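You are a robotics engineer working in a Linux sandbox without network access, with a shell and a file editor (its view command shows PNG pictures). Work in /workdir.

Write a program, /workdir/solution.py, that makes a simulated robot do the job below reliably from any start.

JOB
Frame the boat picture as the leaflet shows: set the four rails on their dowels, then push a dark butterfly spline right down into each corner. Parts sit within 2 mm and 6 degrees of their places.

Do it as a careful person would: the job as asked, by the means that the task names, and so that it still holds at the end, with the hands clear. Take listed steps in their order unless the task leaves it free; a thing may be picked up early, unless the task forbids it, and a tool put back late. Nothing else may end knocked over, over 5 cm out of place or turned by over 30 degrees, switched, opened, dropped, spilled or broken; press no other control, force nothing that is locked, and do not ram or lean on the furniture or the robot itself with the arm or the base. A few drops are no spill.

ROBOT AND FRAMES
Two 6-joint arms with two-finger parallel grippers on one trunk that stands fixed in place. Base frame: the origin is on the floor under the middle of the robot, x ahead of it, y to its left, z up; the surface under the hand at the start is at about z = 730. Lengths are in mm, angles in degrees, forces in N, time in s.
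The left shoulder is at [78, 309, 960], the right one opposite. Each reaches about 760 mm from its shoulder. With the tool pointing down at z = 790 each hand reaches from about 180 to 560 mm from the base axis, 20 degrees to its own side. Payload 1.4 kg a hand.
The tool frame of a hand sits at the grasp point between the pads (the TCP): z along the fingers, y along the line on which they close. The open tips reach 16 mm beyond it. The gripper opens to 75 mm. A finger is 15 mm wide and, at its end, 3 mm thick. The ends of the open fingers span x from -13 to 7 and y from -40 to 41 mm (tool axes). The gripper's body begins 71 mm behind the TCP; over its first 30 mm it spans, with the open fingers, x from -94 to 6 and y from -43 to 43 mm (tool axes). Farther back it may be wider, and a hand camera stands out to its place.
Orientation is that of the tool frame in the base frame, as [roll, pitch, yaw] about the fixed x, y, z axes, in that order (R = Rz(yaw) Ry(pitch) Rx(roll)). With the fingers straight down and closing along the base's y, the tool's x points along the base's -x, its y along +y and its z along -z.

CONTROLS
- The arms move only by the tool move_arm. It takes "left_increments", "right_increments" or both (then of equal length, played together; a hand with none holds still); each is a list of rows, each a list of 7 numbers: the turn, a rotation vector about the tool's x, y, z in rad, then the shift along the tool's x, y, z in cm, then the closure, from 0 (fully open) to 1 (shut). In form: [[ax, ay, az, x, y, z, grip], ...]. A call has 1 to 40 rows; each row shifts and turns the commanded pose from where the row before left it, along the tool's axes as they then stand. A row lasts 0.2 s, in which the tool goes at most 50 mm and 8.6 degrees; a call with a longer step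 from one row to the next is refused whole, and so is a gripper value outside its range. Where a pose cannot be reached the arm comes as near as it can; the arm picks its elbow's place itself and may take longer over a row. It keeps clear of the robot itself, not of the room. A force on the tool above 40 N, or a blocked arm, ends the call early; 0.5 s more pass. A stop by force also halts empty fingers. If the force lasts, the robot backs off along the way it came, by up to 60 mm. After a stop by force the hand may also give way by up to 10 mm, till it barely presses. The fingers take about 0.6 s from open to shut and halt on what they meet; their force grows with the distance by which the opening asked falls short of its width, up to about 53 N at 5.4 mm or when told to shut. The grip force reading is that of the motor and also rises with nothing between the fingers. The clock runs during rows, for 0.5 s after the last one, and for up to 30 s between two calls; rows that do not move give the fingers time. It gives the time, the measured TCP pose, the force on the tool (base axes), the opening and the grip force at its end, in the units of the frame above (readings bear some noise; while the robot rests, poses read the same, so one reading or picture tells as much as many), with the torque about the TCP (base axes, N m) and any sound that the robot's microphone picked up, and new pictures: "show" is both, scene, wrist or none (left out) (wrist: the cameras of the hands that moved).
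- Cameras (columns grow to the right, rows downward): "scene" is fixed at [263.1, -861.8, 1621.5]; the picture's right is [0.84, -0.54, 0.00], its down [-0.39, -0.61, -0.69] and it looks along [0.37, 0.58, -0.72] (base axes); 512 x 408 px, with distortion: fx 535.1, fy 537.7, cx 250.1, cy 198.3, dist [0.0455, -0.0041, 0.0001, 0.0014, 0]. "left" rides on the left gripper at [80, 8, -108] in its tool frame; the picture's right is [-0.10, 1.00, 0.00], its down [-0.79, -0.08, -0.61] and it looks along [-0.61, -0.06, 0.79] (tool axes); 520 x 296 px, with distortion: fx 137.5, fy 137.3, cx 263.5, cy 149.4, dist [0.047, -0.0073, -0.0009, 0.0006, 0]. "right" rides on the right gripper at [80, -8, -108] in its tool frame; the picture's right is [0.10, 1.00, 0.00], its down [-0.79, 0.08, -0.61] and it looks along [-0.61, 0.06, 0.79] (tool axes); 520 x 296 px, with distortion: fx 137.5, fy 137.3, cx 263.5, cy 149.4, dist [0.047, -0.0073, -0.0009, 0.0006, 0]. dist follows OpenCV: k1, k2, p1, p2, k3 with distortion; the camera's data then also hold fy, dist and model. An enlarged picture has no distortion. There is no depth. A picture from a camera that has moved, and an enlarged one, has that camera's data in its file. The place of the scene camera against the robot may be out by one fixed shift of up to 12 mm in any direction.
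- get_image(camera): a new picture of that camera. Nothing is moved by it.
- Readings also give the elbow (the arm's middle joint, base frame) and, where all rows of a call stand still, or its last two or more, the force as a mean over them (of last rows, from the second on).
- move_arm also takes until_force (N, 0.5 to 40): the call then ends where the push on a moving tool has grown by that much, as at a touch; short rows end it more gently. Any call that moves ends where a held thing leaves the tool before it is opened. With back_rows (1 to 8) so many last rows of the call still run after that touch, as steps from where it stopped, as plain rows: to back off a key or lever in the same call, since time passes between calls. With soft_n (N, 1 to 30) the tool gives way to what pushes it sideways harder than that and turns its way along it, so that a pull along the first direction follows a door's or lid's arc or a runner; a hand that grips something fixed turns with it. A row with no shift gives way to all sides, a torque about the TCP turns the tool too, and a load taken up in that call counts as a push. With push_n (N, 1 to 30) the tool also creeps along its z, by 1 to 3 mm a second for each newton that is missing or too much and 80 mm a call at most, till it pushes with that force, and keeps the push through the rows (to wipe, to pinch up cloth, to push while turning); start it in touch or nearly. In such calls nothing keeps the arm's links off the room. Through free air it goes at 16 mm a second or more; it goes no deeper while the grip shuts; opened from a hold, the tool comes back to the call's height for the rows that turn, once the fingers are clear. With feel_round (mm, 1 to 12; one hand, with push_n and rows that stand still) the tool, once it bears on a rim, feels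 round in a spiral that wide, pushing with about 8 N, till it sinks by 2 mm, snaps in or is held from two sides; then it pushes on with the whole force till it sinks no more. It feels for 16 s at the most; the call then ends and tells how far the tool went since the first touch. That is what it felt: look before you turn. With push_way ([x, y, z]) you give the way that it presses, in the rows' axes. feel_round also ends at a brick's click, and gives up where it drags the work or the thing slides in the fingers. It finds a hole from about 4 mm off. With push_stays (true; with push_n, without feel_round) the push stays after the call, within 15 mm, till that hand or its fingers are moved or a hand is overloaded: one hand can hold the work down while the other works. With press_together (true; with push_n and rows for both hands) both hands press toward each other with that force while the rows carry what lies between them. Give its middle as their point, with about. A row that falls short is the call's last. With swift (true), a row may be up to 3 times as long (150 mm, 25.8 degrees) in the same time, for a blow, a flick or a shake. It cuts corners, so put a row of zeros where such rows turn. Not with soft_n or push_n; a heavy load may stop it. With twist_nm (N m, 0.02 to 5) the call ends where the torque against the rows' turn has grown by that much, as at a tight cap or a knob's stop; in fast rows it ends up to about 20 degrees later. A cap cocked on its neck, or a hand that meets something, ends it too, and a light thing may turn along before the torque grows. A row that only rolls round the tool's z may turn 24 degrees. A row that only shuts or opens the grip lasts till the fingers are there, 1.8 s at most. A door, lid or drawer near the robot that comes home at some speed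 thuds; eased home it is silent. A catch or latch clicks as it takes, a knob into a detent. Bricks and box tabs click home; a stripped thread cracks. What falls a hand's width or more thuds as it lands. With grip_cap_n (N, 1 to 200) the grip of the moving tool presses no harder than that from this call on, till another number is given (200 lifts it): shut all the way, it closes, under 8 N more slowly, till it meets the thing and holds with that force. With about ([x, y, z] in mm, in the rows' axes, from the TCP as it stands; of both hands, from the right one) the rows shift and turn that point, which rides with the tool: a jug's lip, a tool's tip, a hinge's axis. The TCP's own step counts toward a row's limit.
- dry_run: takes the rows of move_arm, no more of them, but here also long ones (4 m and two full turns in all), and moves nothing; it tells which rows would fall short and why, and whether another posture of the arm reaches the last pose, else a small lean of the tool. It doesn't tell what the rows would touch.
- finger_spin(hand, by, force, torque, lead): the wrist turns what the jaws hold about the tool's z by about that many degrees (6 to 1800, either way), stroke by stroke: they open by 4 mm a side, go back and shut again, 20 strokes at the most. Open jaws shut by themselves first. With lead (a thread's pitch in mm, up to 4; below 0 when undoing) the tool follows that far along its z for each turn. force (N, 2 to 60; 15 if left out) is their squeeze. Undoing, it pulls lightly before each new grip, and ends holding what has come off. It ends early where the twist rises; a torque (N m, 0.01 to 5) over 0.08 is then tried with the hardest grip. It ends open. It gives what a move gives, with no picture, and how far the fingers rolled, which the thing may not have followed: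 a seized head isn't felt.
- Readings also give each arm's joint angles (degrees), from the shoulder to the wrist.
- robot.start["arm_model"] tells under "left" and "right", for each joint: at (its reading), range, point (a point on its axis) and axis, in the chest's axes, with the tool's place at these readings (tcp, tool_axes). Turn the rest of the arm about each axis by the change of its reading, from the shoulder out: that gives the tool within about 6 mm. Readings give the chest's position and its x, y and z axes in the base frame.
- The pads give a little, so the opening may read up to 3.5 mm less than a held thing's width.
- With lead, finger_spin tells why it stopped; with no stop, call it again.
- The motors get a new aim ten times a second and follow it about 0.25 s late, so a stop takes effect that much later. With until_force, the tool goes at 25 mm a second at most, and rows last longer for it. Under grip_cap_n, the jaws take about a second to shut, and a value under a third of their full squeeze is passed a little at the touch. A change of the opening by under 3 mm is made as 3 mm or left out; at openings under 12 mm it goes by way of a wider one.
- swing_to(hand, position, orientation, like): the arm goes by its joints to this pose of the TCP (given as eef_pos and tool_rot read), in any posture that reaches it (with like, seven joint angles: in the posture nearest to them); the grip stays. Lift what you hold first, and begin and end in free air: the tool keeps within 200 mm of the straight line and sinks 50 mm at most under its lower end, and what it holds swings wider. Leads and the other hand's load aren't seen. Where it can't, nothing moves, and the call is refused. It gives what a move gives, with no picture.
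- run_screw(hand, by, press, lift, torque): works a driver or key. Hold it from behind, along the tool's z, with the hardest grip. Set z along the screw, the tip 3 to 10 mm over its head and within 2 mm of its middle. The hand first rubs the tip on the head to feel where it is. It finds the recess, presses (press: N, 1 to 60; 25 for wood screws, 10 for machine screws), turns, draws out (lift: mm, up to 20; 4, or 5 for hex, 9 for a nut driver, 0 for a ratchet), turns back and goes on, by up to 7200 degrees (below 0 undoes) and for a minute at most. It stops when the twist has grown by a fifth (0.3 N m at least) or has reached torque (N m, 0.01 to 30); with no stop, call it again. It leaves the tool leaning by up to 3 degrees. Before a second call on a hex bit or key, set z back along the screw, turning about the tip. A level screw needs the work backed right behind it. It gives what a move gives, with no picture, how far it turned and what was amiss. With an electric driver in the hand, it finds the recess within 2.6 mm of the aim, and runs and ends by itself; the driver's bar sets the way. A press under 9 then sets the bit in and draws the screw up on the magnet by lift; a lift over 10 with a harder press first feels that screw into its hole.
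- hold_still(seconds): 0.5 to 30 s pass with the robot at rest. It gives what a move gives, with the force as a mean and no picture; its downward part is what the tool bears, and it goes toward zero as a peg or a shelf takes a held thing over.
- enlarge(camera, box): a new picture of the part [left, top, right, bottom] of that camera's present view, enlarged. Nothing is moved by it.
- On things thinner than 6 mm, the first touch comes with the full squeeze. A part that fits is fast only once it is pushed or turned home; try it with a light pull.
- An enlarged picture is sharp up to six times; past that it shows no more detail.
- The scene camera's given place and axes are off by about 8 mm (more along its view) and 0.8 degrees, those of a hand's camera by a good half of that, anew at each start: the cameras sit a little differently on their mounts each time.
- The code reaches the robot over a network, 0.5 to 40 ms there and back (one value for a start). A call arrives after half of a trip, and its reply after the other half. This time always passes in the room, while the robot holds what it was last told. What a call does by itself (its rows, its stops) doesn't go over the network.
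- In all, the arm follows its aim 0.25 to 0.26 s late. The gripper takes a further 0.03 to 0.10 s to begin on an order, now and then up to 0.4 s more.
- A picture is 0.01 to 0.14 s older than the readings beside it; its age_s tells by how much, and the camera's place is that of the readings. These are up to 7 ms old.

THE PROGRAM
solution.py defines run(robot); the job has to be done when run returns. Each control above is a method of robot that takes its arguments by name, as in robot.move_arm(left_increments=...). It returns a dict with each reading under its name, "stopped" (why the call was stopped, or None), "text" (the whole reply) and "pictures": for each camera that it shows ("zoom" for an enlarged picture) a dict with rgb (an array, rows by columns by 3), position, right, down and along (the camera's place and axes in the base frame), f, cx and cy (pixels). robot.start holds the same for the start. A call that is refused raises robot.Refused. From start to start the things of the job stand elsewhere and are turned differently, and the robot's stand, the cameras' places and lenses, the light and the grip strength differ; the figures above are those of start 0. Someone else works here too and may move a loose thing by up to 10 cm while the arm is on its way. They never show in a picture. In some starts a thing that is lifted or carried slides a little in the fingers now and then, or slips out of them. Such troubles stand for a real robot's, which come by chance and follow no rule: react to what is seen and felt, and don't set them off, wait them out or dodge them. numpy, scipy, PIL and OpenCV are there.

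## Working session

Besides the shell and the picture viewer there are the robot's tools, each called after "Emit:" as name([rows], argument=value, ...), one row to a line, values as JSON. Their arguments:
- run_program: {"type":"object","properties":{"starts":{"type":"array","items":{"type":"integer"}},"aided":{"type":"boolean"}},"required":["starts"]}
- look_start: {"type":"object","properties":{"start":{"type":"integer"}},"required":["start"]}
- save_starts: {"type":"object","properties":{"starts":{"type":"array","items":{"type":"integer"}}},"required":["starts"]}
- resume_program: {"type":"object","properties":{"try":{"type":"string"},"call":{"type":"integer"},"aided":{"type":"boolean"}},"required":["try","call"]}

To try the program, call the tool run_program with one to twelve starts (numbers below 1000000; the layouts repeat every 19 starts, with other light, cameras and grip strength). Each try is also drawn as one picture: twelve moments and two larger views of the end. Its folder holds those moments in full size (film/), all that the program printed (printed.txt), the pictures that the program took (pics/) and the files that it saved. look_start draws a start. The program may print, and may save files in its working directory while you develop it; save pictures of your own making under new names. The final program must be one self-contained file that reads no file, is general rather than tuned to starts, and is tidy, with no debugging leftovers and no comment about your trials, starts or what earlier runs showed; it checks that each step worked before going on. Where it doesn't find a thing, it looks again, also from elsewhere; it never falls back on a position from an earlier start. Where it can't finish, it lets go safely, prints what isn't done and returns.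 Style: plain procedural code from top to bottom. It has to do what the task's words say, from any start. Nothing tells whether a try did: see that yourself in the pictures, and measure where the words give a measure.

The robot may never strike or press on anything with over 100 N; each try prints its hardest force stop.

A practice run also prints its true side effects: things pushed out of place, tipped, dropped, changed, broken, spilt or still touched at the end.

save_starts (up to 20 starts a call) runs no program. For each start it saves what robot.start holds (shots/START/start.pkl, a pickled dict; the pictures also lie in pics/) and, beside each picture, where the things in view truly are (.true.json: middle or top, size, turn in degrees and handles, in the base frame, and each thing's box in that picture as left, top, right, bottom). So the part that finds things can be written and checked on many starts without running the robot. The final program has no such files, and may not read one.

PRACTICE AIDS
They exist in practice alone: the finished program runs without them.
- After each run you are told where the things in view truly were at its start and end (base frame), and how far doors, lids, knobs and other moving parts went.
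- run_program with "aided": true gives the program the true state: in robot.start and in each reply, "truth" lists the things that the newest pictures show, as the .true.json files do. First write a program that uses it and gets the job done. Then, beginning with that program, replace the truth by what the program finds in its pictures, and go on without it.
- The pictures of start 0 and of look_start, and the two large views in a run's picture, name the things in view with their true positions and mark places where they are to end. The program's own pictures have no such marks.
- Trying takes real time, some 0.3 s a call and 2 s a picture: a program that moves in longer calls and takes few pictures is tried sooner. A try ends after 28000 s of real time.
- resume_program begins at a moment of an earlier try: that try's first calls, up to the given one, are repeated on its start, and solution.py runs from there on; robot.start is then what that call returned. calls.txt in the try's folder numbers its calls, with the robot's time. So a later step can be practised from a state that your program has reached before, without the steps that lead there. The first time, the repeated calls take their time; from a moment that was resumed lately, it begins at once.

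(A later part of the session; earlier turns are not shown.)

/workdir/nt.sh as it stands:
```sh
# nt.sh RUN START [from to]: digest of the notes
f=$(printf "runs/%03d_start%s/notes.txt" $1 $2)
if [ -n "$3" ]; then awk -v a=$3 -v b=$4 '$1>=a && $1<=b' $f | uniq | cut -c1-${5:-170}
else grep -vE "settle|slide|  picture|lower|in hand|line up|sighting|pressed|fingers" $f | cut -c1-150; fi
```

```bash
cd /workdir && sh nt.sh 37 325 | head -70; sh nt.sh 37 325 88 150
```

```text
86   refit spline [1.0, 216, [502.5, 417.1, 750.8], [-0.6, 3.4, 3.8, -0.1, 0.5, 91.5]]
88   refit spline [1.0, 215, [484.3, 300.0, 751.4], [-2.8, 4.7, 4.4, -0.4, 0.7, 118.2]]
91   refit spline [0.99, 131, [463.9, -173.0, 751.5], [0.6, 1.2, 4.5, 0.2, 0.2, 129.0]]
93   refit spline [0.97, 210, [463.7, -221.7, 751.5], [-0.1, 2.2, 4.5, 0.1, 1.4, 105.0]]
93 survey [['spline', 464.0, -222.0, 752.0, 0.97], ['spline', 464.0, -173.0, 751.0, 0.99], ['long', 648.0, -267.0, 745.0, 0.76], ['short', 547.0, -198
93 tow right 46 34.33 331.96 [-370.8, 71.4, 0.0] [-52.0, 77.0, 4.2] 0 [386.79, 67.27, 53.05, 13.88]
101   shut 5.5 6 [-0.3, -0.4, -0.6] [-7.5, -2.8, 2.4]
111 tow left 36 31.94 274.96 [-314.8, 73.2, 0.0] [-52.0, 77.0, 4.2] 0 [386.48, 75.03, 50.43, 15.17]
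122   shut 5.5 6 [0.2, -0.2, 0.1] [5.1, -3.5, 5.5]
133 tow left 18 24.75 207.64 [-241.0, 44.4, 0.0] [-52.0, 77.0, 4.2] 0 [386.74, 66.34, 52.47, 12.49]
146   shut 5.5 6 [-0.3, -0.8, -1.4] [-6.5, 3.4, 0.3]
159 tow left 0 12.41 124.78 [-187.3, -69.7, 0.0] [52.0, 77.0, 4.2] 0 [370.54, 43.84, 106.39, 2.17]
169   shut 5.5 6 [0.3, 0.1, -0.7] [-8.5, 2.8, 2.0]
183 tow left 0 -3.08 69.12 [-39.9, 3.6, 0.0] [52.0, 77.0, 4.2] 0 [376.8, 53.84, 97.04, -5.64]
192   shut 5.5 6 [-0.9, -0.1, 0.3] [-2.8, 1.6, 2.3]
203 tow right 0 -13.56 38.72 [-29.7, -31.9, 0.0] [-96.0, -33.0, 4.2] 0 [375.14, 33.78, 93.54, -18.86]
214   shut 5.5 6 [-0.3, -0.6, -0.3] [1.2, 1.1, 3.7]
246   refit long [0.99, 378, [701.0, 404.2, 744.1], [-0.0, 0.9, 1.5, -0.1, -0.6, -0.3]]
246 rake [701.0, 404.2, 744.1] 30.0 56.0 [-1.0, 0.1, -0.0] 0
250   refit long [0.99, 297, [701.8, 401.6, 743.0], [2.2, 1.8, -0.7, 0.1, -0.5, -0.4]]
271     rail? long 0.75 289 [575.4, 358.1, 745.5] 0.61
271     rail? short 0.98 328 [576.9, 376.2, 745.9] 0.68
271     rail? long 0.93 358 [694.1, 397.0, 744.7] 5.02
288     far patch [535.5, -549.0, 747.0]
288     far patch [496.0, -551.4, 747.0]
292 survey [['spline', 464.0, -222.0, 752.0, 0.97], ['spline', 464.0, -173.0, 751.0, 0.99], ['spline', 484.0, 300.0, 751.0, 1.0], ['spline', 502.0, 41
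296   refit long [0.99, 475, [692.4, 396.7, 744.8], [1.6, -0.8, 0.2, -4.8, -0.1, 0.3]]
296 pick left long [692.4, 396.7, 744.8] 21.5 44.0 [74.0, -0.0, -12.7, -0.0, -31.5, -0.0]
300   refit long [0.99, 360, [691.3, 396.9, 745.6], [0.7, -0.8, 0.7, -0.1, -0.2, -0.2]]
309   shut 26.9 28.0 [1.1, 1.1, 0.6] [-9.2, -1.5, 1.1]
317 set down [380.0, 375.0, 737.3] 0.97
329   refit long [1.0, 273, [380.0, 372.7, 736.4], [2.6, -1.0, -1.0, -0.1, -0.5, -0.2]]
329 pick left long [380.0, 372.7, 736.4] 0.0 44.0 [-2.4, -0.0, -12.7, 0.0, 0.0, -0.0]
333   refit long [0.99, 272, [380.9, 372.2, 735.1], [0.3, 1.0, -1.3, -0.6, 0.3, -0.0]]
339   shut 26.9 28.0 [-0.0, 1.1, 0.7] [-0.8, -0.7, 1.6]
342 put in long 1
373 inspect long 1 0.98 275 [0.42, 0.28, 0.35] [-0.4, 0.0, 0.3, 0.1, -0.0, -0.0] 27.81
377   refit long [0.99, 304, [649.1, -268.3, 743.9], [0.9, 0.4, 1.3, 0.6, -0.4, 0.1]]
377 pick right long [649.1, -268.3, 743.9] 19.0 44.0 [-1.4, -2.1, -13.9, 12.0, -15.6, -178.2]
381   refit long [0.98, 334, [647.9, -266.5, 743.5], [2.2, 0.3, -0.4, -0.2, -0.4, 0.3]]
386   shut 27.6 28.0 [1.1, -0.8, -0.4] [7.0, 1.2, 4.1]
394 set down [360.0, -400.0, 737.3] 1.29
405   refit long [0.97, 309, [359.4, -398.6, 736.3], [-0.4, 0.1, -0.6, 2.5, -0.5, 0.7]]
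405 pick right long [359.4, -398.6, 736.3] 0.0 44.0 [-2.4, 0.0, -12.7, 0.0, 0.0, -0.0]
409   refit long [0.95, 264, [358.7, -400.1, 735.3], [1.6, -0.2, -1.0, -1.0, -0.2, -0.4]]
414   shut 27.1 28.0 [0.6, -1.5, 0.9] [-0.7, 0.7, 3.7]
417 put in long 0
445 inspect long 0 0.98 327 [0.08, -0.07, 0.03] [-0.0, 0.0, -0.0, 0.3, -0.1, -0.0] 28.18
449   refit short [0.98, 288, [574.4, 376.7, 745.0], [-2.0, 0.5, 0.1, 6.4, -0.4, -0.2]]
449 pick left short [574.4, 376.7, 745.0] 6.4 44.0 [-16.6, -0.0, -13.3, -0.0, -0.0, -0.0]
453   refit short [0.99, 280, [574.9, 379.2, 744.9], [2.6, -0.2, -0.0, 0.1, -0.1, 0.2]]
460   shut 26.9 28.0 [0.3, 0.1, 0.3] [4.7, 0.0, 3.2]
463 put in short 1
487 inspect short 1 0.96 259 [0.23, -0.34, -0.16] [0.2, -0.0, -0.3, 0.0, -0.2, -0.0] 42.65
491   refit short [1.0, 243, [550.0, -198.7, 744.2], [1.0, 2.1, -1.0, 0.4, 0.0, 0.1]]
491 pick right short [550.0, -198.7, 744.2] 0.0 44.0 [2.5, -0.0, -12.7, -0.0, 0.1, 0.0]
495   refit short [0.97, 247, [549.5, -200.2, 743.9], [-1.5, 0.5, -0.3, 0.5, -0.0, -0.2]]
507   shut 26.9 28.0 [-2.5, 0.1, -2.7] [7.3, 2.0, 0.5]
510 put in short 0
536 inspect short 0 0.96 239 [0.51, -0.43, -0.19] [-0.5, -0.0, -0.3, 0.1, -0.2, 0.0] 29.39
539   refit spline [0.95, 206, [502.9, 417.3, 750.5], [0.2, -0.4, -0.3, 0.5, 0.7, 0.2]]
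539 pick left spline [502.9, 417.3, 750.5] 0.0 38.0 [-0.0, -2.5, -16.0, -0.0, -0.0, -90.0]
542   refit spline [0.99, 213, [504.8, 417.9, 750.5], [0.6, -1.9, -0.0, 0.2, -0.1, 0.1]]
550   shut 21.1 22.0 [0.8, -0.7, -0.9] [-3.4, -0.2, 0.9]
552 put in spline 1
557     still 0.94 118 0.02 [0.0, 0.0, -0.0, 0.1, -0.1, 0.0]
559     still 0.91 115 0.05 [0.1, 0.1, 0.1, 0.0, -0.3, 0.2]
561     still 0.9 113 0.02 [0.0, 0.0, -0.0, 0.1, 0.0, -0.1]
563     still 0.91 114 0.03 [0.0, 0.0, 0.0, 0.1, -0.0, 0.1]
566 put in spline 1
88   refit spline [1.0, 215, [484.3, 300.0, 751.4], [-2.8, 4.7, 4.4, -0.4, 0.7, 118.2]]
91   refit spline [0.99, 131, [463.9, -173.0, 751.5], [0.6, 1.2, 4.5, 0.2, 0.2, 129.0]]
93   refit spline [0.97, 210, [463.7, -221.7, 751.5], [-0.1, 2.2, 4.5, 0.1, 1.4, 105.0]]
93 survey [['spline', 464.0, -222.0, 752.0, 0.97], ['spline', 464.0, -173.0, 751.0, 0.99], ['long', 648.0, -267.0, 745.0, 0.76], ['short', 547.0, -198.0, 742.0, 0.98], ['
93 tow right 46 34.33 331.96 [-370.8, 71.4, 0.0] [-52.0, 77.0, 4.2] 0 [386.79, 67.27, 53.05, 13.88]
96     picture 0.9 658 [-0.9, -1.0, 0.6, -0.2, 0.1, -0.0]
96       settle [-4.9, 1.0, 22.6] 1.0 [-1.0, 0.8, 24.4] [2.8, 1.3, 2.7]
97       settle [-1.6, 1.6, 1.8] 0.48 [3.5, 2.1, 4.4] [-10.1, -4.8, 2.3]
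98       settle [-0.4, 0.8, -0.5] 0.36 [4.3, 1.3, 3.3] [-9.3, -4.8, 1.6]
98       settle [-0.4, 0.8, 16.5] 0.36 [4.3, 1.3, 20.3] [-9.3, -4.8, 1.6]
99       settle [0.6, 0.7, 5.5] 0.37 [4.6, 1.7, 6.3] [-2.6, -1.5, 2.9]
100       settle [-0.8, -0.2, -0.8] 0.36 [4.1, 1.5, 3.1] [3.6, 1.3, 0.8]
101   shut 5.5 6 [-0.3, -0.4, -0.6] [-7.5, -2.8, 2.4]
101       slide [-57.0, 11.0, 0.0] 4.43 [-7.5, -2.8, 2.4] 5.5
102       slide [-41.4, 6.6, -1.1] 3.95 [10.9, 4.5, 0.8] 5.5
103       slide [-21.0, 3.3, -0.7] 3.88 [10.5, 3.1, 0.6] 5.0
104       slide [0.6, 0.1, -0.6] 3.88 [9.1, 3.6, -0.3] 5.5
109     picture 0.36 300 [-4.1, -5.9, -2.9, 0.1, -0.1, -2.6]
109     picture 0.87 753 [1.1, -0.5, -0.2, 0.1, -0.0, -1.1]
111 tow left 36 31.94 274.96 [-314.8, 73.2, 0.0] [-52.0, 77.0, 4.2] 0 [386.48, 75.03, 50.43, 15.17]
115     picture 0.91 655 [-0.9, -2.8, 1.0, -0.0, 0.1, -0.0]
115       settle [-10.5, -0.6, 22.3] 1.07 [-2.4, 1.5, 24.0] [-10.3, 4.2, 0.8]
116       settle [0.5, -1.1, 3.6] 0.24 [6.9, 0.3, 4.0] [-4.6, 1.8, 2.6]
117       settle [0.5, -0.8, 1.7] 0.21 [6.5, 0.9, 2.1] [0.8, -1.7, 2.6]
118       settle [0.3, -0.4, 0.4] 0.15 [6.1, 1.3, 1.2] [-10.0, 5.2, 1.8]
118       settle [0.3, -0.4, 17.4] 0.15 [6.1, 1.3, 18.2] [-10.0, 5.2, 1.8]
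119       settle [-0.2, -0.4, 4.4] 0.21 [5.5, 1.3, 3.4] [-1.7, 1.3, 3.3]
120       settle [0.0, -0.2, 2.0] 0.14 [5.5, 1.5, 1.0] [-0.2, -0.4, 1.9]
121       settle [0.1, -0.4, 0.4] 0.21 [5.4, 1.6, -0.1] [-4.3, 1.7, 2.5]
122   shut 5.5 6 [0.2, -0.2, 0.1] [5.1, -3.5, 5.5]
122       slide [-76.0, 17.7, 0.0] 2.97 [5.1, -3.5, 5.5] 5.5
123       slide [-63.1, 15.3, -0.7] 4.66 [9.7, -4.9, -0.2] 5.5
124       slide [-41.9, 7.8, -0.6] 4.3 [10.1, -3.3, 0.5] 5.5
125       slide [-19.7, 3.4, -0.4] 4.32 [8.0, -3.4, -0.6] 5.5
126       slide [-0.5, 0.1, -0.1] 4.33 [7.5, -2.6, -0.1] 5.0
131     picture 0.65 493 [5.8, -8.0, -1.6, 0.2, -0.0, -8.3]
131     picture 0.95 723 [0.6, -0.1, -0.7, 0.2, 0.1, -1.5]
133 tow left 18 24.75 207.64 [-241.0, 44.4, 0.0] [-52.0, 77.0, 4.2] 0 [386.74, 66.34, 52.47, 12.49]
136     picture 0.95 603 [1.6, -1.7, 0.6, 0.2, 0.3, 0.1]
136       settle [-6.7, 1.7, 25.3] 1.48 [-2.2, -0.5, 24.4] [-7.4, 3.3, 0.4]
137       settle [-1.5, -2.0, 2.6] 0.38 [3.2, -3.1, 1.0] [-5.2, 2.3, 1.3]
138       settle [-1.5, -1.2, 0.6] 0.2 [3.9, -2.0, -0.5] [-7.1, 2.9, 2.0]
139       settle [0.8, -1.2, -0.4] 0.17 [4.7, -1.3, -0.9] [-7.0, 3.0, -0.3]
139       settle [0.8, -1.2, 16.6] 0.17 [4.7, -1.3, 16.1] [-7.0, 3.0, -0.3]
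140       settle [-1.0, 0.2, 2.1] 0.36 [4.1, -1.2, 1.8] [0.6, -1.3, 1.6]
141       settle [0.2, -0.6, 2.1] 0.44 [4.6, -1.3, 0.6] [-3.9, 2.8, 2.0]
142       settle [0.6, -1.8, 1.0] 0.46 [4.4, -1.0, -0.5] [-9.0, 4.8, 1.3]
143       settle [0.9, -2.7, 0.3] 0.38 [4.1, -0.0, -1.0] [-1.1, 1.3, 0.9]
144       settle [-1.8, 0.3, -2.5] 0.49 [3.6, 1.5, -1.2] [6.3, -2.5, 0.6]
146   shut 5.5 6 [-0.3, -0.8, -1.4] [-6.5, 3.4, 0.3]
146       slide [-112.1, 20.7, 0.0] 2.69 [-6.5, 3.4, 0.3] 5.5
147       slide [-99.1, 17.9, -0.3] 4.35 [9.9, -3.7, 0.0] 5.5
148       slide [-76.5, 13.3, -0.2] 4.11 [9.0, -4.2, 0.7] 5.5
149       slide [-54.8, 8.9, -0.3] 3.95 [7.6, -2.9, 0.6] 5.3
150       slide [-32.5, 5.2, -0.0] 3.95 [7.7, -2.9, 0.0] 5.3
```

View /workdir/runs/037_start325/film.png

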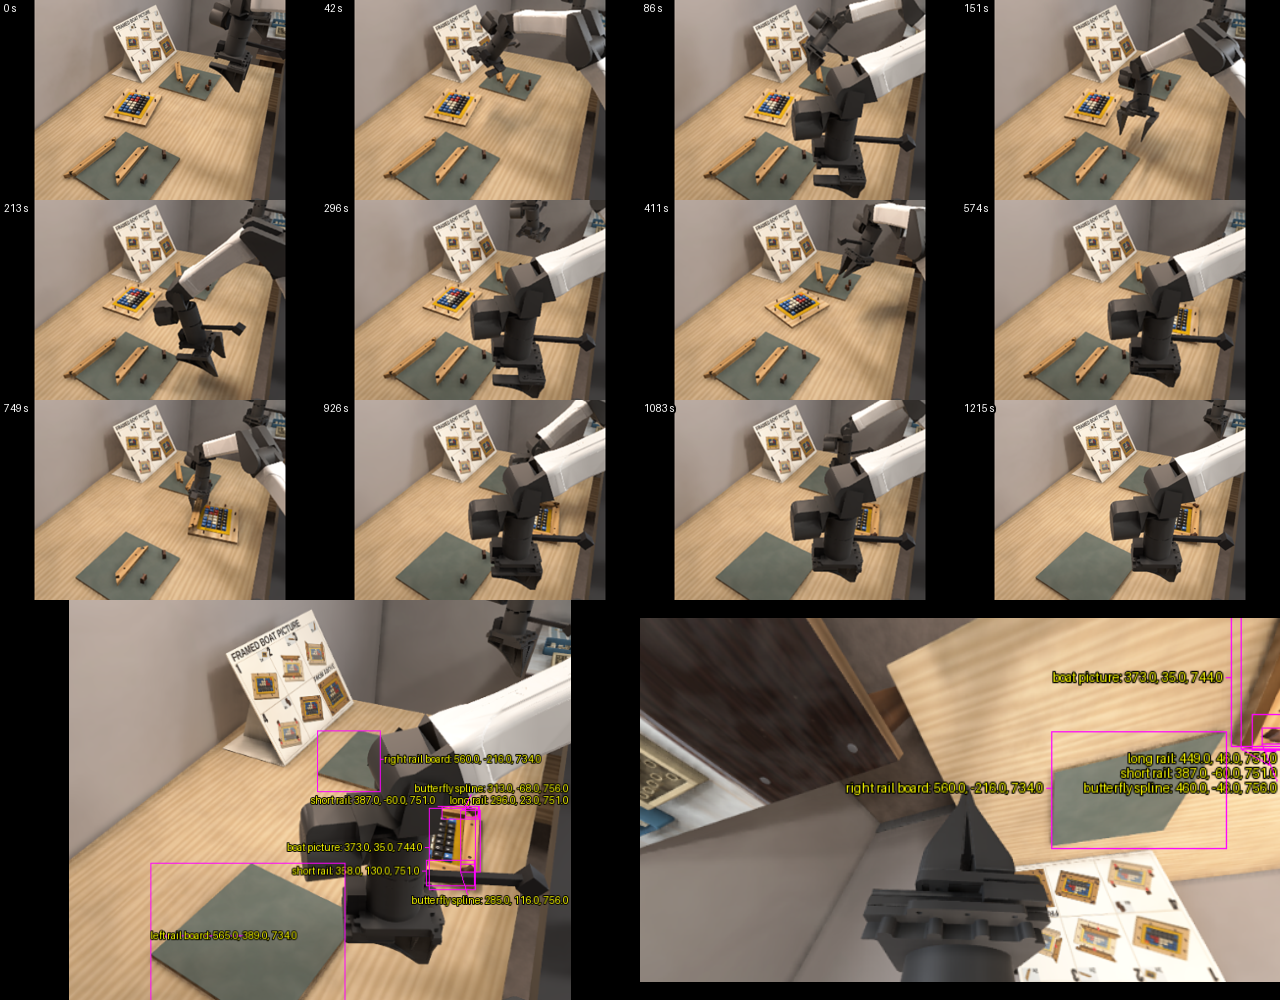

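Emit:
run_program(starts=[334,335,336,337,338,339,340,341,342,343,344,345])

```text
start 334: the program ran to its end; ended at 934 s after 717 calls; force stops 0; side effects: none; picture: runs/038_start334/film.png
truly, at the start (base frame, mm): boat picture middle [630.0, 65.0, 744.0], turned 17.0 degrees; long rail middle [668.0, 417.0, 745.0], turned -64.0 degrees; short rail middle [535.0, 384.0, 746.0], turned -96.0 degrees; butterfly spline middle [464.0, 464.0, 751.0], turned 63.0 degrees; butterfly spline middle [445.0, 296.0, 751.0], turned 15.0 degrees; long rail middle [615.0, -239.0, 746.0], turned 77.0 degrees; short rail middle [531.0, -260.0, 746.0], turned 71.0 degrees; butterfly spline middle [416.0, -68.0, 741.0], turned -111.0 degrees; butterfly spline middle [464.0, -226.0, 751.0], turned -18.0 degrees; right rail board middle [537.0, -222.0, 734.0], turned -103.0 degrees; left rail board middle [531.0, 394.0, 734.0], turned -99.0 degrees
truly, at the end (base frame, mm): boat picture middle [382.0, 27.0, 744.0], turned 7.0 degrees; long rail middle [373.0, 103.0, 751.0], turned -174.0 degrees; short rail middle [477.0, 38.0, 751.0], turned 97.0 degrees; butterfly spline middle [280.0, 90.0, 756.0], turned 52.0 degrees; butterfly spline middle [465.0, 111.0, 756.0], turned 142.0 degrees; long rail middle [391.0, -50.0, 751.0], turned 6.0 degrees; short rail middle [286.0, 16.0, 751.0], turned -83.0 degrees; butterfly spline middle [483.0, -36.0, 756.0], turned -128.0 degrees; butterfly spline middle [298.0, -57.0, 756.0], turned -39.0 degrees; left rail board middle [531.0, 394.0, 734.0], turned -99.0 degrees; right rail board middle [537.0, -222.0, 734.0], turned -103.0 degrees
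The picture is framed.
calls 718 cpu 57 t 934.2

start 335: the program ran to its end; ended at 1063 s after 928 calls; force stops 0; side effects: none; picture: runs/038_start335/film.png
truly, at the start (base frame, mm): boat picture middle [612.0, -2.0, 744.0], turned -161.0 degrees; long rail middle [656.0, 335.0, 746.0], turned -90.0 degrees; short rail middle [581.0, 325.0, 746.0], turned -87.0 degrees; butterfly spline middle [511.0, 411.0, 751.0], turned -176.0 degrees; butterfly spline middle [467.0, 297.0, 751.0], turned 81.0 degrees; long rail middle [656.0, -278.0, 746.0], turned 89.0 degrees; short rail middle [575.0, -237.0, 746.0], turned 101.0 degrees; butterfly spline middle [382.0, -104.0, 742.0], turned 34.0 degrees; butterfly spline middle [410.0, -297.0, 742.0], turned -13.0 degrees; left rail board middle [576.0, 335.0, 734.0], turned -90.0 degrees
truly, at the end (base frame, mm): boat picture middle [375.0, -6.0, 744.0], turned 171.0 degrees; long rail middle [388.0, 70.0, 751.0], turned 171.0 degrees; short rail middle [280.0, 9.0, 751.0], turned -100.0 degrees; butterfly spline middle [295.0, 82.0, 756.0], turned 36.0 degrees; butterfly spline middle [480.0, 52.0, 756.0], turned -54.0 degrees; long rail middle [362.0, -82.0, 751.0], turned -9.0 degrees; short rail middle [470.0, -21.0, 751.0], turned 80.0 degrees; butterfly spline middle [455.0, -93.0, 756.0], turned 36.0 degrees; butterfly spline middle [271.0, -64.0, 756.0], turned 126.0 degrees; left rail board middle [576.0, 335.0, 734.0], turned -90.0 degrees; right rail board middle [575.0, -278.0, 734.0], turned -90.0 degrees
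The picture is framed.
calls 929 cpu 61 t 1063.4

start 336: the program ran to its end; ended at 812 s after 683 calls; force stops 0; side effects: none; picture: runs/038_start336/film.png
truly, at the start (base frame, mm): boat picture middle [563.0, 27.0, 744.0], turned 10.0 degrees; long rail middle [663.0, 367.0, 745.0], turned -23.0 degrees; short rail middle [538.0, 322.0, 746.0], turned -76.0 degrees; butterfly spline middle [428.0, 327.0, 751.0], turned -164.0 degrees; butterfly spline middle [455.0, 194.0, 751.0], turned -49.0 degrees; long rail middle [617.0, -268.0, 746.0], turned 77.0 degrees; short rail middle [546.0, -241.0, 746.0], turned 80.0 degrees; butterfly spline middle [460.0, -133.0, 751.0], turned 9.0 degrees; butterfly spline middle [466.0, -254.0, 751.0], turned -18.0 degrees; left rail board middle [532.0, 331.0, 734.0], turned -79.0 degrees; right rail board middle [539.0, -250.0, 734.0], turned -103.0 degrees
truly, at the end (base frame, mm): boat picture middle [380.0, 26.0, 744.0], turned 7.0 degrees; long rail middle [371.0, 102.0, 751.0], turned -173.0 degrees; short rail middle [476.0, 37.0, 751.0], turned 97.0 degrees; butterfly spline middle [279.0, 88.0, 756.0], turned -128.0 degrees; butterfly spline middle [463.0, 110.0, 756.0], turned -38.0 degrees; long rail middle [390.0, -51.0, 751.0], turned 7.0 degrees; short rail middle [285.0, 15.0, 751.0], turned -83.0 degrees; butterfly spline middle [296.0, -58.0, 756.0], turned 143.0 degrees; butterfly spline middle [482.0, -36.0, 756.0], turned -128.0 degrees; left rail board middle [532.0, 331.0, 734.0], turned -79.0 degrees; right rail board middle [539.0, -250.0, 734.0], turned -103.0 degrees
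The picture is framed.
calls 684 cpu 41 t 811.9

start 337: the program ran to its end; ended at 918 s after 784 calls; force stops 0; side effects: none; picture: runs/038_start337/film.png
truly, at the start (base frame, mm): boat picture middle [623.0, 67.0, 744.0], turned -163.0 degrees; long rail middle [659.0, 377.0, 746.0], turned -82.0 degrees; short rail middle [549.0, 347.0, 746.0], turned -93.0 degrees; butterfly spline middle [477.0, 337.0, 751.0], turned 140.0 degrees; butterfly spline middle [446.0, 250.0, 751.0], turned -98.0 degrees; long rail middle [625.0, -296.0, 746.0], turned 119.0 degrees; short rail middle [525.0, -248.0, 746.0], turned 93.0 degrees; butterfly spline middle [427.0, -180.0, 751.0], turned 97.0 degrees; butterfly spline middle [450.0, -278.0, 751.0], turned -5.0 degrees; left rail board middle [545.0, 358.0, 734.0], turned -96.0 degrees; right rail board middle [520.0, -258.0, 734.0], turned -90.0 degrees
truly, at the end (base frame, mm): boat picture middle [382.0, -13.0, 744.0], turned 176.0 degrees; long rail middle [388.0, 64.0, 751.0], turned 176.0 degrees; short rail middle [287.0, -6.0, 751.0], turned -94.0 degrees; butterfly spline middle [295.0, 68.0, 756.0], turned 41.0 degrees; butterfly spline middle [480.0, 54.0, 756.0], turned -49.0 degrees; long rail middle [377.0, -90.0, 751.0], turned -4.0 degrees; short rail middle [478.0, -20.0, 751.0], turned 86.0 degrees; butterfly spline middle [284.0, -80.0, 756.0], turned 129.0 degrees; butterfly spline middle [470.0, -93.0, 756.0], turned -139.0 degrees; left rail board middle [544.0, 358.0, 734.0], turned -96.0 degrees; right rail board middle [520.0, -258.0, 734.0], turned -90.0 degrees
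The picture is framed.
calls 785 cpu 44 t 918.0

start 338: the program ran to its end; ended at 898 s after 735 calls; force stops 0; side effects: none; picture: runs/038_start338/film.png
truly, at the start (base frame, mm): boat picture middle [634.0, -48.0, 744.0], turned 35.0 degrees; long rail middle [641.0, 323.0, 746.0], turned -69.0 degrees; short rail middle [575.0, 287.0, 746.0], turned -66.0 degrees; butterfly spline middle [467.0, 367.0, 751.0], turned -121.0 degrees; butterfly spline middle [477.0, 227.0, 751.0], turned 51.0 degrees; long rail middle [642.0, -378.0, 746.0], turned 81.0 degrees; short rail middle [570.0, -356.0, 746.0], turned 84.0 degrees; butterfly spline middle [417.0, -200.0, 742.0], turned 175.0 degrees; butterfly spline middle [345.0, -322.0, 742.0], turned -104.0 degrees; left rail board middle [566.0, 294.0, 734.0], turned -69.0 degrees; right rail board middle [563.0, -365.0, 734.0], turned -99.0 degrees
truly, at the end (base frame, mm): boat picture middle [379.0, -24.0, 744.0], turned 86.0 degrees; long rail middle [303.0, -18.0, 751.0], turned -94.0 degrees; short rail middle [387.0, 72.0, 751.0], turned 175.0 degrees; butterfly spline middle [313.0, 75.0, 756.0], turned -141.0 degrees; butterfly spline middle [461.0, 63.0, 756.0], turned 131.0 degrees; long rail middle [456.0, -30.0, 751.0], turned 86.0 degrees; short rail middle [372.0, -120.0, 751.0], turned -4.0 degrees; butterfly spline middle [446.0, -122.0, 756.0], turned 41.0 degrees; butterfly spline middle [299.0, -111.0, 756.0], turned -49.0 degrees; right rail board middle [563.0, -365.0, 734.0], turned -99.0 degrees; left rail board middle [566.0, 294.0, 734.0], turned -69.0 degrees
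The picture is framed.
calls 736 cpu 48 t 898.4

start 339: the program ran to its end; ended at 1098 s after 961 calls; force stops 0; side effects: none; picture: runs/038_start339/film.png
truly, at the start (base frame, mm): boat picture middle [625.0, 35.0, 744.0], turned -16.0 degrees; long rail middle [648.0, 341.0, 746.0], turned 76.0 degrees; short rail middle [587.0, 305.0, 746.0], turned -96.0 degrees; butterfly spline middle [451.0, 399.0, 741.0], turned -88.0 degrees; butterfly spline middle [483.0, 241.0, 751.0], turned 77.0 degrees; long rail middle [678.0, -290.0, 746.0], turned 90.0 degrees; short rail middle [554.0, -227.0, 746.0], turned -19.0 degrees; butterfly spline middle [372.0, -156.0, 742.0], turned 86.0 degrees; butterfly spline middle [528.0, -310.0, 751.0], turned -5.0 degrees; left rail board middle [583.0, 315.0, 734.0], turned -99.0 degrees
truly, at the end (base frame, mm): boat picture middle [384.0, 9.0, 744.0], turned 10.0 degrees; long rail middle [370.0, 85.0, 751.0], turned -170.0 degrees; short rail middle [479.0, 25.0, 751.0], turned 100.0 degrees; butterfly spline middle [279.0, 66.0, 756.0], turned -124.0 degrees; butterfly spline middle [463.0, 97.0, 756.0], turned 145.0 degrees; long rail middle [397.0, -67.0, 751.0], turned 10.0 degrees; short rail middle [289.0, -7.0, 751.0], turned -80.0 degrees; butterfly spline middle [305.0, -79.0, 756.0], turned 145.0 degrees; butterfly spline middle [488.0, -48.0, 756.0], turned -125.0 degrees; left rail board middle [583.0, 315.0, 734.0], turned -99.0 degrees; right rail board middle [598.0, -290.0, 734.0], turned -90.0 degrees
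The picture is framed.
calls 962 cpu 68 t 1097.9

start 340: the program ran to its end; ended at 1140 s after 1112 calls; force stops 0; side effects: none; picture: runs/038_start340/film.png
truly, at the start (base frame, mm): boat picture middle [552.0, 92.0, 744.0], turned -150.0 degrees; long rail middle [628.0, 429.0, 746.0], turned -77.0 degrees; short rail middle [557.0, 402.0, 746.0], turned -74.0 degrees; butterfly spline middle [477.0, 414.0, 751.0], turned -67.0 degrees; butterfly spline middle [418.0, 248.0, 742.0], turned -178.0 degrees; long rail middle [625.0, -188.0, 746.0], turned 91.0 degrees; short rail middle [552.0, -238.0, 746.0], turned -77.0 degrees; butterfly spline middle [435.0, -176.0, 751.0], turned 26.0 degrees; butterfly spline middle [475.0, -211.0, 751.0], turned -4.0 degrees; left rail board middle [550.0, 411.0, 734.0], turned -77.0 degrees; right rail board middle [545.0, -190.0, 734.0], turned -89.0 degrees
truly, at the end (base frame, mm): boat picture middle [374.0, 40.0, 744.0], turned -174.0 degrees; long rail middle [366.0, 117.0, 751.0], turned -174.0 degrees; short rail middle [470.0, 50.0, 751.0], turned 96.0 degrees; butterfly spline middle [459.0, 123.0, 756.0], turned -39.0 degrees; butterfly spline middle [273.0, 104.0, 756.0], turned -129.0 degrees; long rail middle [382.0, -36.0, 751.0], turned 6.0 degrees; short rail middle [279.0, 30.0, 751.0], turned -84.0 degrees; butterfly spline middle [289.0, -43.0, 756.0], turned 141.0 degrees; butterfly spline middle [475.0, -24.0, 756.0], turned 50.0 degrees; left rail board middle [550.0, 411.0, 734.0], turned -77.0 degrees; right rail board middle [544.0, -190.0, 734.0], turned -89.0 degrees
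The picture is framed.
calls 1113 cpu 59 t 1140.5

start 341: the program ran to its end; ended at 960 s after 816 calls; force stops 0; side effects: none; picture: runs/038_start341/film.png
truly, at the start (base frame, mm): boat picture middle [693.0, -18.0, 744.0], turned -88.0 degrees; long rail middle [677.0, 291.0, 746.0], turned -87.0 degrees; short rail middle [567.0, 291.0, 746.0], turned -100.0 degrees; butterfly spline middle [434.0, 299.0, 742.0], turned -65.0 degrees; butterfly spline middle [485.0, 142.0, 742.0], turned 34.0 degrees; long rail middle [654.0, -383.0, 746.0], turned -118.0 degrees; short rail middle [592.0, -309.0, 746.0], turned 80.0 degrees; butterfly spline middle [498.0, -226.0, 751.0], turned -119.0 degrees; butterfly spline middle [512.0, -322.0, 751.0], turned -18.0 degrees; left rail board middle [597.0, 286.0, 734.0], turned -87.0 degrees
truly, at the end (base frame, mm): boat picture middle [387.0, 31.0, 744.0], turned -80.0 degrees; long rail middle [463.0, 45.0, 751.0], turned 101.0 degrees; short rail middle [370.0, 126.0, 751.0], turned -170.0 degrees; butterfly spline middle [298.0, 110.0, 756.0], turned -125.0 degrees; butterfly spline middle [443.0, 135.0, 756.0], turned 145.0 degrees; long rail middle [311.0, 18.0, 751.0], turned -80.0 degrees; short rail middle [405.0, -63.0, 751.0], turned 10.0 degrees; butterfly spline middle [331.0, -73.0, 756.0], turned -35.0 degrees; butterfly spline middle [477.0, -47.0, 756.0], turned -125.0 degrees; right rail board middle [585.0, -318.0, 734.0], turned -103.0 degrees; left rail board middle [597.0, 286.0, 734.0], turned -87.0 degrees
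The picture is framed.
calls 817 cpu 47 t 960.3

start 342: the program ran to its end; ended at 1072 s after 964 calls; force stops 0; side effects: none; picture: runs/038_start342/film.png
truly, at the start (base frame, mm): boat picture middle [614.0, -62.0, 744.0], turned -165.0 degrees; long rail middle [628.0, 230.0, 746.0], turned -90.0 degrees; short rail middle [553.0, 220.0, 746.0], turned -87.0 degrees; butterfly spline middle [478.0, 250.0, 751.0], turned -80.0 degrees; butterfly spline middle [366.0, 134.0, 742.0], turned 4.0 degrees; long rail middle [614.0, -413.0, 746.0], turned 98.0 degrees; short rail middle [541.0, -347.0, 746.0], turned 82.0 degrees; butterfly spline middle [455.0, -240.0, 751.0], turned 49.0 degrees; butterfly spline middle [458.0, -346.0, 751.0], turned -131.0 degrees; left rail board middle [548.0, 230.0, 734.0], turned -90.0 degrees; right rail board middle [534.0, -356.0, 734.0], turned -101.0 degrees
truly, at the end (base frame, mm): boat picture middle [369.0, -18.0, 744.0], turned 172.0 degrees; long rail middle [380.0, 58.0, 751.0], turned 171.0 degrees; short rail middle [273.0, -4.0, 751.0], turned -99.0 degrees; butterfly spline middle [288.0, 69.0, 756.0], turned -143.0 degrees; butterfly spline middle [471.0, 42.0, 756.0], turned 127.0 degrees; long rail middle [357.0, -94.0, 751.0], turned -8.0 degrees; short rail middle [463.0, -32.0, 751.0], turned 81.0 degrees; butterfly spline middle [265.0, -78.0, 756.0], turned 127.0 degrees; butterfly spline middle [449.0, -104.0, 756.0], turned -144.0 degrees; right rail board middle [534.0, -356.0, 734.0], turned -101.0 degrees; left rail board middle [548.0, 230.0, 734.0], turned -90.0 degrees
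The picture is framed.
calls 965 cpu 56 t 1071.5

start 343: the program ran to its end; ended at 1228 s after 1033 calls; force stops 0; side effects: none; picture: runs/038_start343/film.png
truly, at the start (base frame, mm): boat picture middle [552.0, 42.0, 744.0], turned 86.0 degrees; long rail middle [665.0, 442.0, 744.0], turned -59.0 degrees; short rail middle [538.0, 368.0, 746.0], turned -86.0 degrees; butterfly spline middle [463.0, 397.0, 751.0], turned -79.0 degrees; butterfly spline middle [415.0, 333.0, 751.0], turned 113.0 degrees; long rail middle [661.0, -296.0, 744.0], turned 103.0 degrees; short rail middle [518.0, -257.0, 746.0], turned -92.0 degrees; butterfly spline middle [440.0, -154.0, 751.0], turned 65.0 degrees; butterfly spline middle [447.0, -318.0, 751.0], turned -171.0 degrees; left rail board middle [533.0, 378.0, 734.0], turned -89.0 degrees; right rail board middle [530.0, -264.0, 734.0], turned -89.0 degrees
truly, at the end (base frame, mm): boat picture middle [364.0, 105.0, 744.0], turned 104.0 degrees; long rail middle [439.0, 123.0, 751.0], turned 104.0 degrees; short rail middle [341.0, 199.0, 751.0], turned -166.0 degrees; butterfly spline middle [414.0, 213.0, 756.0], turned 150.0 degrees; butterfly spline middle [270.0, 178.0, 756.0], turned 60.0 degrees; long rail middle [289.0, 87.0, 751.0], turned -76.0 degrees; short rail middle [387.0, 12.0, 751.0], turned 13.0 degrees; butterfly spline middle [315.0, -3.0, 756.0], turned 149.0 degrees; butterfly spline middle [459.0, 33.0, 756.0], turned 58.0 degrees; left rail board middle [533.0, 378.0, 734.0], turned -89.0 degrees; right rail board middle [508.0, -270.0, 734.0], turned -87.0 degrees
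The picture is framed.
calls 1034 cpu 76 t 1227.8

start 344: the program ran to its end; ended at 958 s after 772 calls; force stops 0; side effects: none; picture: runs/038_start344/film.png
truly, at the start (base frame, mm): boat picture middle [714.0, 91.0, 744.0], turned -84.0 degrees; long rail middle [694.0, 408.0, 745.0], turned 75.0 degrees; short rail middle [569.0, 378.0, 746.0], turned -95.0 degrees; butterfly spline middle [499.0, 419.0, 751.0], turned -88.0 degrees; butterfly spline middle [482.0, 302.0, 751.0], turned -62.0 degrees; long rail middle [646.0, -264.0, 746.0], turned -64.0 degrees; short rail middle [548.0, -194.0, 746.0], turned -88.0 degrees; butterfly spline middle [463.0, -168.0, 751.0], turned -51.0 degrees; butterfly spline middle [465.0, -217.0, 751.0], turned -75.0 degrees; left rail board middle [566.0, 389.0, 734.0], turned -98.0 degrees; right rail board middle [560.0, -217.0, 734.0], turned -93.0 degrees
truly, at the end (base frame, mm): boat picture middle [376.0, 39.0, 744.0], turned -85.0 degrees; long rail middle [453.0, 45.0, 751.0], turned 95.0 degrees; short rail middle [368.0, 135.0, 751.0], turned -176.0 degrees; butterfly spline middle [442.0, 137.0, 756.0], turned -40.0 degrees; long rail middle [299.0, 33.0, 751.0], turned -85.0 degrees; short rail middle [384.0, -56.0, 751.0], turned 5.0 degrees; butterfly spline middle [310.0, -59.0, 756.0], turned -40.0 degrees; butterfly spline middle [458.0, -47.0, 756.0], turned -131.0 degrees; left rail board middle [565.0, 389.0, 734.0], turned -98.0 degrees; right rail board middle [560.0, -217.0, 734.0], turned -93.0 degrees
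The picture is framed.
calls 773 cpu 49 t 957.5

start 345: the program ran to its end; ended at 987 s after 855 calls; force stops 0; side effects: none; picture: runs/038_start345/film.png
truly, at the start (base frame, mm): boat picture middle [535.0, 149.0, 744.0], turned -101.0 degrees; long rail middle [659.0, 471.0, 744.0], turned -131.0 degrees; short rail middle [512.0, 447.0, 746.0], turned 77.0 degrees; butterfly spline middle [454.0, 484.0, 751.0], turned -85.0 degrees; butterfly spline middle [414.0, 396.0, 751.0], turned -91.0 degrees; long rail middle [618.0, -203.0, 746.0], turned 75.0 degrees; short rail middle [548.0, -174.0, 746.0], turned 78.0 degrees; butterfly spline middle [409.0, -4.0, 742.0], turned -44.0 degrees; butterfly spline middle [468.0, -183.0, 751.0], turned -20.0 degrees; right rail board middle [541.0, -182.0, 734.0], turned -105.0 degrees; left rail board middle [522.0, 457.0, 734.0], turned -95.0 degrees
truly, at the end (base frame, mm): boat picture middle [389.0, 61.0, 744.0], turned -135.0 degrees; long rail middle [334.0, 115.0, 751.0], turned -135.0 degrees; short rail middle [457.0, 129.0, 751.0], turned 135.0 degrees; butterfly spline middle [402.0, 179.0, 756.0], turned 179.0 degrees; butterfly spline middle [508.0, 74.0, 756.0], turned -89.0 degrees; long rail middle [444.0, 6.0, 751.0], turned 45.0 degrees; short rail middle [321.0, -8.0, 751.0], turned -45.0 degrees; butterfly spline middle [271.0, 47.0, 756.0], turned -89.0 degrees; butterfly spline middle [376.0, -58.0, 756.0], turned 0.0 degrees; left rail board middle [522.0, 457.0, 734.0], turned -95.0 degrees; right rail board middle [541.0, -182.0, 734.0], turned -105.0 degrees
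A short rail slipped out of the right hand.
The picture is framed.
calls 856 cpu 53 t 986.6
```

```bash
cd /workdir; cp ver/037.py ver/038.py; grep inspect runs/038_start344/notes.txt | tail -8; echo; sh nt.sh 38 343 | grep -v still | sed -n 8,50p; echo; sh nt.sh 38 340 | grep -vE "still|refit|shut" | sed -n 1,70p
```

```text
728 inspect short 0 0.94 360 [0.41, -0.47, -0.39] [-0.4, -0.1, -0.4, -0.1, -0.1, -0.0] 28.52
731 inspect spline 3 0.86 140 [0.46, -0.03, 0.24] [0.0, 0.3, 0.1, 0.5, 0.8, -0.3] 28.98
736 inspect long 0 0.97 358 [0.16, -0.68, -0.14] [-0.1, -0.1, -0.4, 0.4, 0.3, -0.1] 28.24
740 inspect long 1 0.98 427 [1.35, 0.72, 2.1] [-0.2, -0.8, 1.4, -1.7, 0.8, 0.4] 27.72
761 inspect long 1 0.98 412 [0.43, -0.67, -0.21] [0.2, 0.4, -0.4, -0.2, -0.3, -0.0] 39.23
764 inspect spline 0 0.89 153 [0.2, -0.02, 0.19] [0.3, 0.0, 0.1, -0.2, 0.6, -0.5] 28.85
768 inspect short 1 0.96 368 [0.74, 0.49, 1.08] [-0.3, 0.4, 0.8, 1.3, 0.5, -0.2] 28.15
771 inspect spline 1 0.9 141 [0.53, -0.1, 0.23] [0.0, 0.3, 0.1, 0.4, -0.9, 0.4] 28.37

92 pick right spline [428.6, -155.0, 751.3] 0.0 38.0 [-0.0, -2.5, -16.0, -0.0, -0.0, -90.0]
95   refit spline [0.92, 200, [429.8, -154.9, 750.8], [0.6, -1.1, -0.6, -0.2, 0.4, 0.2]]
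101   shut 0.0 22.0 [1.1, 0.2, -0.7] [-2.0, 0.4, 0.5]
103 tow left 6 4.95 169.45 [-167.0, -33.4, 0.0] [-52.0, 77.0, 4.2] 1 [381.37, -4.38, 75.87, -7.03]
105   refit spline [0.18, 38, [430.4, -155.0, 761.2], [0.1, -0.6, 10.4, -1.0, 1.5, 6.1]]
107   refit spline [0.21, 53, [430.6, -154.3, 747.2], [0.9, -0.5, -3.6, 1.7, 0.3, 0.7]]
107 GONE spline [429.8, -154.9, 750.8]
141   refit spline [1.0, 217, [454.4, -166.2, 750.8], [-0.0, 0.6, 3.8, -0.2, 1.5, 65.2]]
141 survey [['spline', 436.0, -318.0, 753.0, 0.91], ['short', 509.0, -256.0, 746.0, 1.0], ['spline', 402.0, 339.0, 752.0, 1.0], ['spline', 448.0, 401.
141 tow left 6 4.01 165.54 [-167.0, -21.4, 0.0] [-52.0, 77.0, 4.2] 0 [382.43, 4.52, 73.85, -3.12]
154   shut 5.1 6 [1.0, -0.8, 0.3] [-8.8, 7.5, -3.2]
168 tow left 0 -10.04 50.81 [-51.4, 23.2, 0.0] [96.0, 33.0, 4.2] 0 [371.75, 51.47, 95.31, -14.45]
176   shut 5.4 6 [0.0, -0.2, -0.2] [4.5, -3.3, 2.8]
187 tow left 0 -13.74 54.81 [5.0, -11.6, 0.0] [-96.0, 33.0, 4.2] 0 [376.58, 38.97, 96.12, -16.12]
198   shut 5.4 6 [-0.9, -0.2, -2.0] [4.6, -7.4, 0.0]
227   refit long [0.98, 360, [652.5, 447.2, 743.1], [1.3, -2.4, 1.6, 0.1, -0.1, 0.3]]
227 rake [652.5, 447.2, 743.1] 21.0 57.33 [-0.9, -0.4, -0.0] 0
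231   refit long [0.99, 218, [653.6, 452.6, 742.6], [3.9, -3.7, -0.8, 6.1, -0.8, 0.4]]
250     rail? short 0.98 289 [527.4, 370.6, 745.2] 2.11
250     rail? long 0.96 387 [658.5, 453.1, 745.0] 4.66
253   refit long [0.93, 487, [658.0, 453.1, 741.9], [0.3, 0.3, -3.2, -0.9, 0.6, -0.1]]
253 pick left long [658.0, 453.1, 741.9] 10.4 44.0 [19.4, 0.0, -12.2, -0.0, -35.6, 0.0]
257   refit long [0.99, 338, [660.6, 456.2, 744.7], [-1.6, -3.7, 2.9, 0.8, -0.4, 0.2]]
270   shut 27.2 28.0 [-0.7, -0.3, 0.8] [-10.6, -3.4, 1.2]
274 set down [662.3, 455.9, 747.7] None
287   refit long [0.93, 484, [657.9, 453.8, 743.8], [3.1, 1.8, -1.6, -3.0, 0.4, 0.1]]
287 pick left long [657.9, 453.8, 743.8] 10.4 44.0 [19.3, -0.0, -12.2, -0.0, -35.4, -0.0]
291   refit long [0.99, 337, [659.6, 454.6, 744.5], [-1.4, -1.2, 0.8, 0.8, -0.6, -0.1]]
304   refit long [0.94, 491, [657.2, 452.9, 745.0], [2.0, 2.2, 0.4, 0.5, 0.1, 0.0]]
304 pick left long [657.2, 452.9, 745.0] 10.4 44.0 [19.4, -0.0, -12.2, -0.0, -35.9, 0.0]
308   refit long [0.99, 338, [660.0, 453.7, 744.8], [-2.5, -1.5, -0.1, 0.7, 0.0, -0.0]]
317   shut 27.2 28.0 [2.7, 0.6, 3.2] [0.2, 0.1, -1.1]
325 set down [300.0, 425.0, 737.2] 0.68
337   refit long [1.0, 432, [297.2, 425.7, 736.3], [0.4, -2.9, -0.5, 1.4, -0.3, -0.3]]
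337 pick left long [297.2, 425.7, 736.3] 0.7 44.0 [-2.5, -0.0, -12.7, 0.0, 0.0, 0.0]
341   refit long [0.98, 280, [298.9, 423.4, 734.5], [2.4, 1.6, -1.8, 0.0, -0.2, -0.3]]
348   shut 26.9 28.0 [1.5, 1.1, -0.7] [-0.7, 0.5, 1.0]
351 put in long 1
413 put in long 1
448 put in long 1
482 inspect long 1 1.0 279 [0.02, -0.0, 0.04] [0.0, 0.0, 0.0, 0.0, -0.0, 0.0] 27.37
486   refit long [0.95, 340, [652.0, -296.6, 744.4], [-2.8, -4.4, 1.3, -0.6, 0.6, 0.9]]
486 rake [652.0, -296.6, 744.4] 21.0 66.79 [-1.0, -0.1, -0.0] 0

90 survey [['spline', 474.0, -209.0, 752.0, 0.94], ['spline', 434.0, -176.0, 752.0, 1.0], ['short', 553.0, -237.0, 747.0, 1.0], ['long', 629.0, -183.0
90 tow left 12 14.11 223.19 [-202.6, -30.0, 0.0] [-96.0, -33.0, 4.2] 0 [373.98, 30.96, 6.06, 3.08]
120 tow left 0 13.49 85.5 [-76.8, -15.4, 0.0] [-96.0, -33.0, 4.2] 0 [371.37, 36.15, 9.35, 9.88]
140 tow right 0 13.26 9.73 [-1.4, -14.2, 0.0] [52.0, -77.0, 4.2] 0 [372.39, 29.79, 10.89, 10.04]
159 tow left 0 9.77 8.17 [-9.5, 11.3, 0.0] [-96.0, 33.0, 4.2] 0 [369.39, 39.37, 7.24, 7.19]
200 rake [625.6, 433.8, 746.2] 24.0 24.39 [-1.0, -0.2, -0.0] 1
203 pick left short [555.8, 405.5, 746.4] 0.0 44.0 [-2.4, -0.0, -12.7, 0.0, 0.0, -0.0]
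222 set down [360.0, 425.0, 737.0] 0.05
230 tow left 0 9.43 9.03 [-7.6, 16.5, 0.0] [-96.0, 33.0, 4.2] 0 [368.55, 47.65, 5.09, 5.99]
252 rake [626.0, 434.4, 745.9] 24.0 56.89 [-1.0, -0.2, -0.0] 0
273 pick left long [572.1, 423.7, 745.4] 4.5 44.0 [-2.4, -0.6, -13.4, -0.5, 4.7, 179.9]
291 put in long 0
344 inspect long 0 0.97 273 [0.15, -0.36, -0.1] [0.1, -0.0, -0.2, -0.2, -0.1, 0.0] 27.6
348 rake [626.0, -186.6, 745.7] 18.0 24.48 [-1.0, -0.1, -0.0] 1
351 pick right short [552.3, -234.7, 745.5] 0.0 44.0 [2.4, 0.0, -12.7, -0.0, 0.2, -0.0]
372 set down [360.0, -425.0, 737.2] 0.83
383 rake [625.8, -185.2, 745.8] 18.0 52.45 [-1.0, -0.1, -0.0] 0
408 pick right long [573.0, -193.2, 744.9] 4.0 44.0 [4.7, -0.0, -13.3, -0.0, -16.2, 0.0]
421 put in long 1
468 put in long 1
494 inspect long 1 0.93 268 [0.55, -0.16, 0.1] [-0.6, 0.0, -0.0, -0.2, -0.1, -0.1] 40.68
498 pick left short [359.5, 424.4, 737.6] 0.0 44.0 [-2.5, -0.0, -12.7, 0.0, 0.0, 0.0]
510 put in short 1
567 put in short 1
610 put in short 1
634 set down [360.0, 425.0, 737.2] 1.01
645 pick left short [358.3, 425.7, 737.7] 0.0 44.0 [-2.6, -0.0, -12.7, -0.0, 0.0, -0.0]
658 put in short 1
699 put in short 1
720 put in short 1
742 put in short 1
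783 put in short 1
841 inspect short 1 0.99 257 [0.22, -0.38, -0.21] [0.1, 0.0, -0.3, 0.6, -0.1, 0.0] 23.87
845 pick right short [359.7, -423.9, 738.8] 0.0 44.0 [-2.7, -0.0, -12.7, -0.0, 0.0, -0.0]
859 put in short 0
883 inspect short 0 0.98 255 [0.13, -0.16, -0.04] [0.0, -0.0, -0.1, -0.4, -0.1, -0.1] 28.55
886 pick left spline [474.2, 418.0, 750.8] 0.0 38.0 [0.0, -2.5, -16.0, -0.0, -0.0, -90.0]
896 put in spline 0
916 inspect spline 0 0.78 135 [0.8, -0.76, -0.33] [-0.3, -0.2, -0.6, -1.4, 1.2, -0.2] 26.4
934 inspect spline 0 0.85 129 [0.36, -0.05, 0.25] [-0.0, -0.2, 0.1, 0.0, 0.9, -0.4] 29.9
936 pick left spline [415.1, 250.9, 742.0] 0.0 38.0 [-0.0, -2.5, -16.0, -0.0, -0.0, -90.0]
947 put in spline 2
965 inspect spline 2 0.86 150 [0.27, 0.02, 0.31] [-0.1, 0.1, 0.2, 0.7, -0.8, 0.2] 25.73
981 inspect spline 2 0.86 137 [0.55, -0.41, -0.25] [-0.4, 0.1, -0.3, 0.1, 0.5, -0.0] 29.17
984 pick right spline [434.2, -175.6, 751.6] 0.0 38.0 [-0.0, -2.5, -16.0, -0.0, -0.0, -90.0]
995 put in spline 3
1013 inspect spline 3 0.91 153 [0.61, 0.43, 0.73] [0.4, -0.0, 0.6, -0.7, -0.9, 0.2] 25.85
1028 inspect spline 3 0.79 127 [0.8, -0.39, 0.24] [-0.3, -0.2, -0.1, -0.7, 1.8, 0.6] 29.0
1030 pick right spline [473.2, -209.2, 750.8] 0.0 38.0 [0.0, -2.5, -16.0, -0.0, -0.0, -90.0]
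1041 put in spline 1
1063 inspect spline 1 0.87 144 [0.48, -0.08, 0.12] [0.3, -0.0, 0.0, -0.2, -0.6, -0.7] 27.15
1082 inspect spline 1 0.82 138 [0.79, -0.22, 0.24] [-0.0, 0.1, 0.0, 2.0, 1.3, -1.1] 28.27
1085 inspect spline 3 0.82 141 [0.64, -0.39, 0.14] [-0.2, -0.2, -0.1, -0.4, 1.5, 0.5] 28.11
1089 inspect long 1 0.97 402 [0.68, -0.56, 0.12] [-0.4, 0.1, -0.2, 0.3, 0.4, -0.4] 28.05
1092 inspect spline 1 0.83 140 [0.71, -0.05, 0.3] [-0.0, 0.1, 0.1, 1.9, 1.0, -1.0] 28.08
1097 inspect short 0 0.96 323 [0.14, -0.2, -0.13] [-0.1, -0.1, -0.2, -0.2, 0.1, 0.0] 28.66
1101 inspect short 1 0.96 395 [0.34, -0.08, 0.31] [0.1, -0.1, 0.1, -0.6, 0.3, 0.3] 28.85
1104 inspect spline 2 0.91 158 [0.59, -0.79, -0.37] [0.1, 0.2, -0.6, 0.7, -1.2, 0.4] 28.08
1108 inspect long 0 0.98 431 [0.42, 0.19, 0.35] [-0.2, 0.2, 0.3, 0.6, 0.1, -0.1] 27.96
1111 inspect spline 0 0.94 162 [0.39, -0.09, 0.37] [-0.1, -0.1, 0.1, 0.7, 1.3, 0.4] 28.84
```

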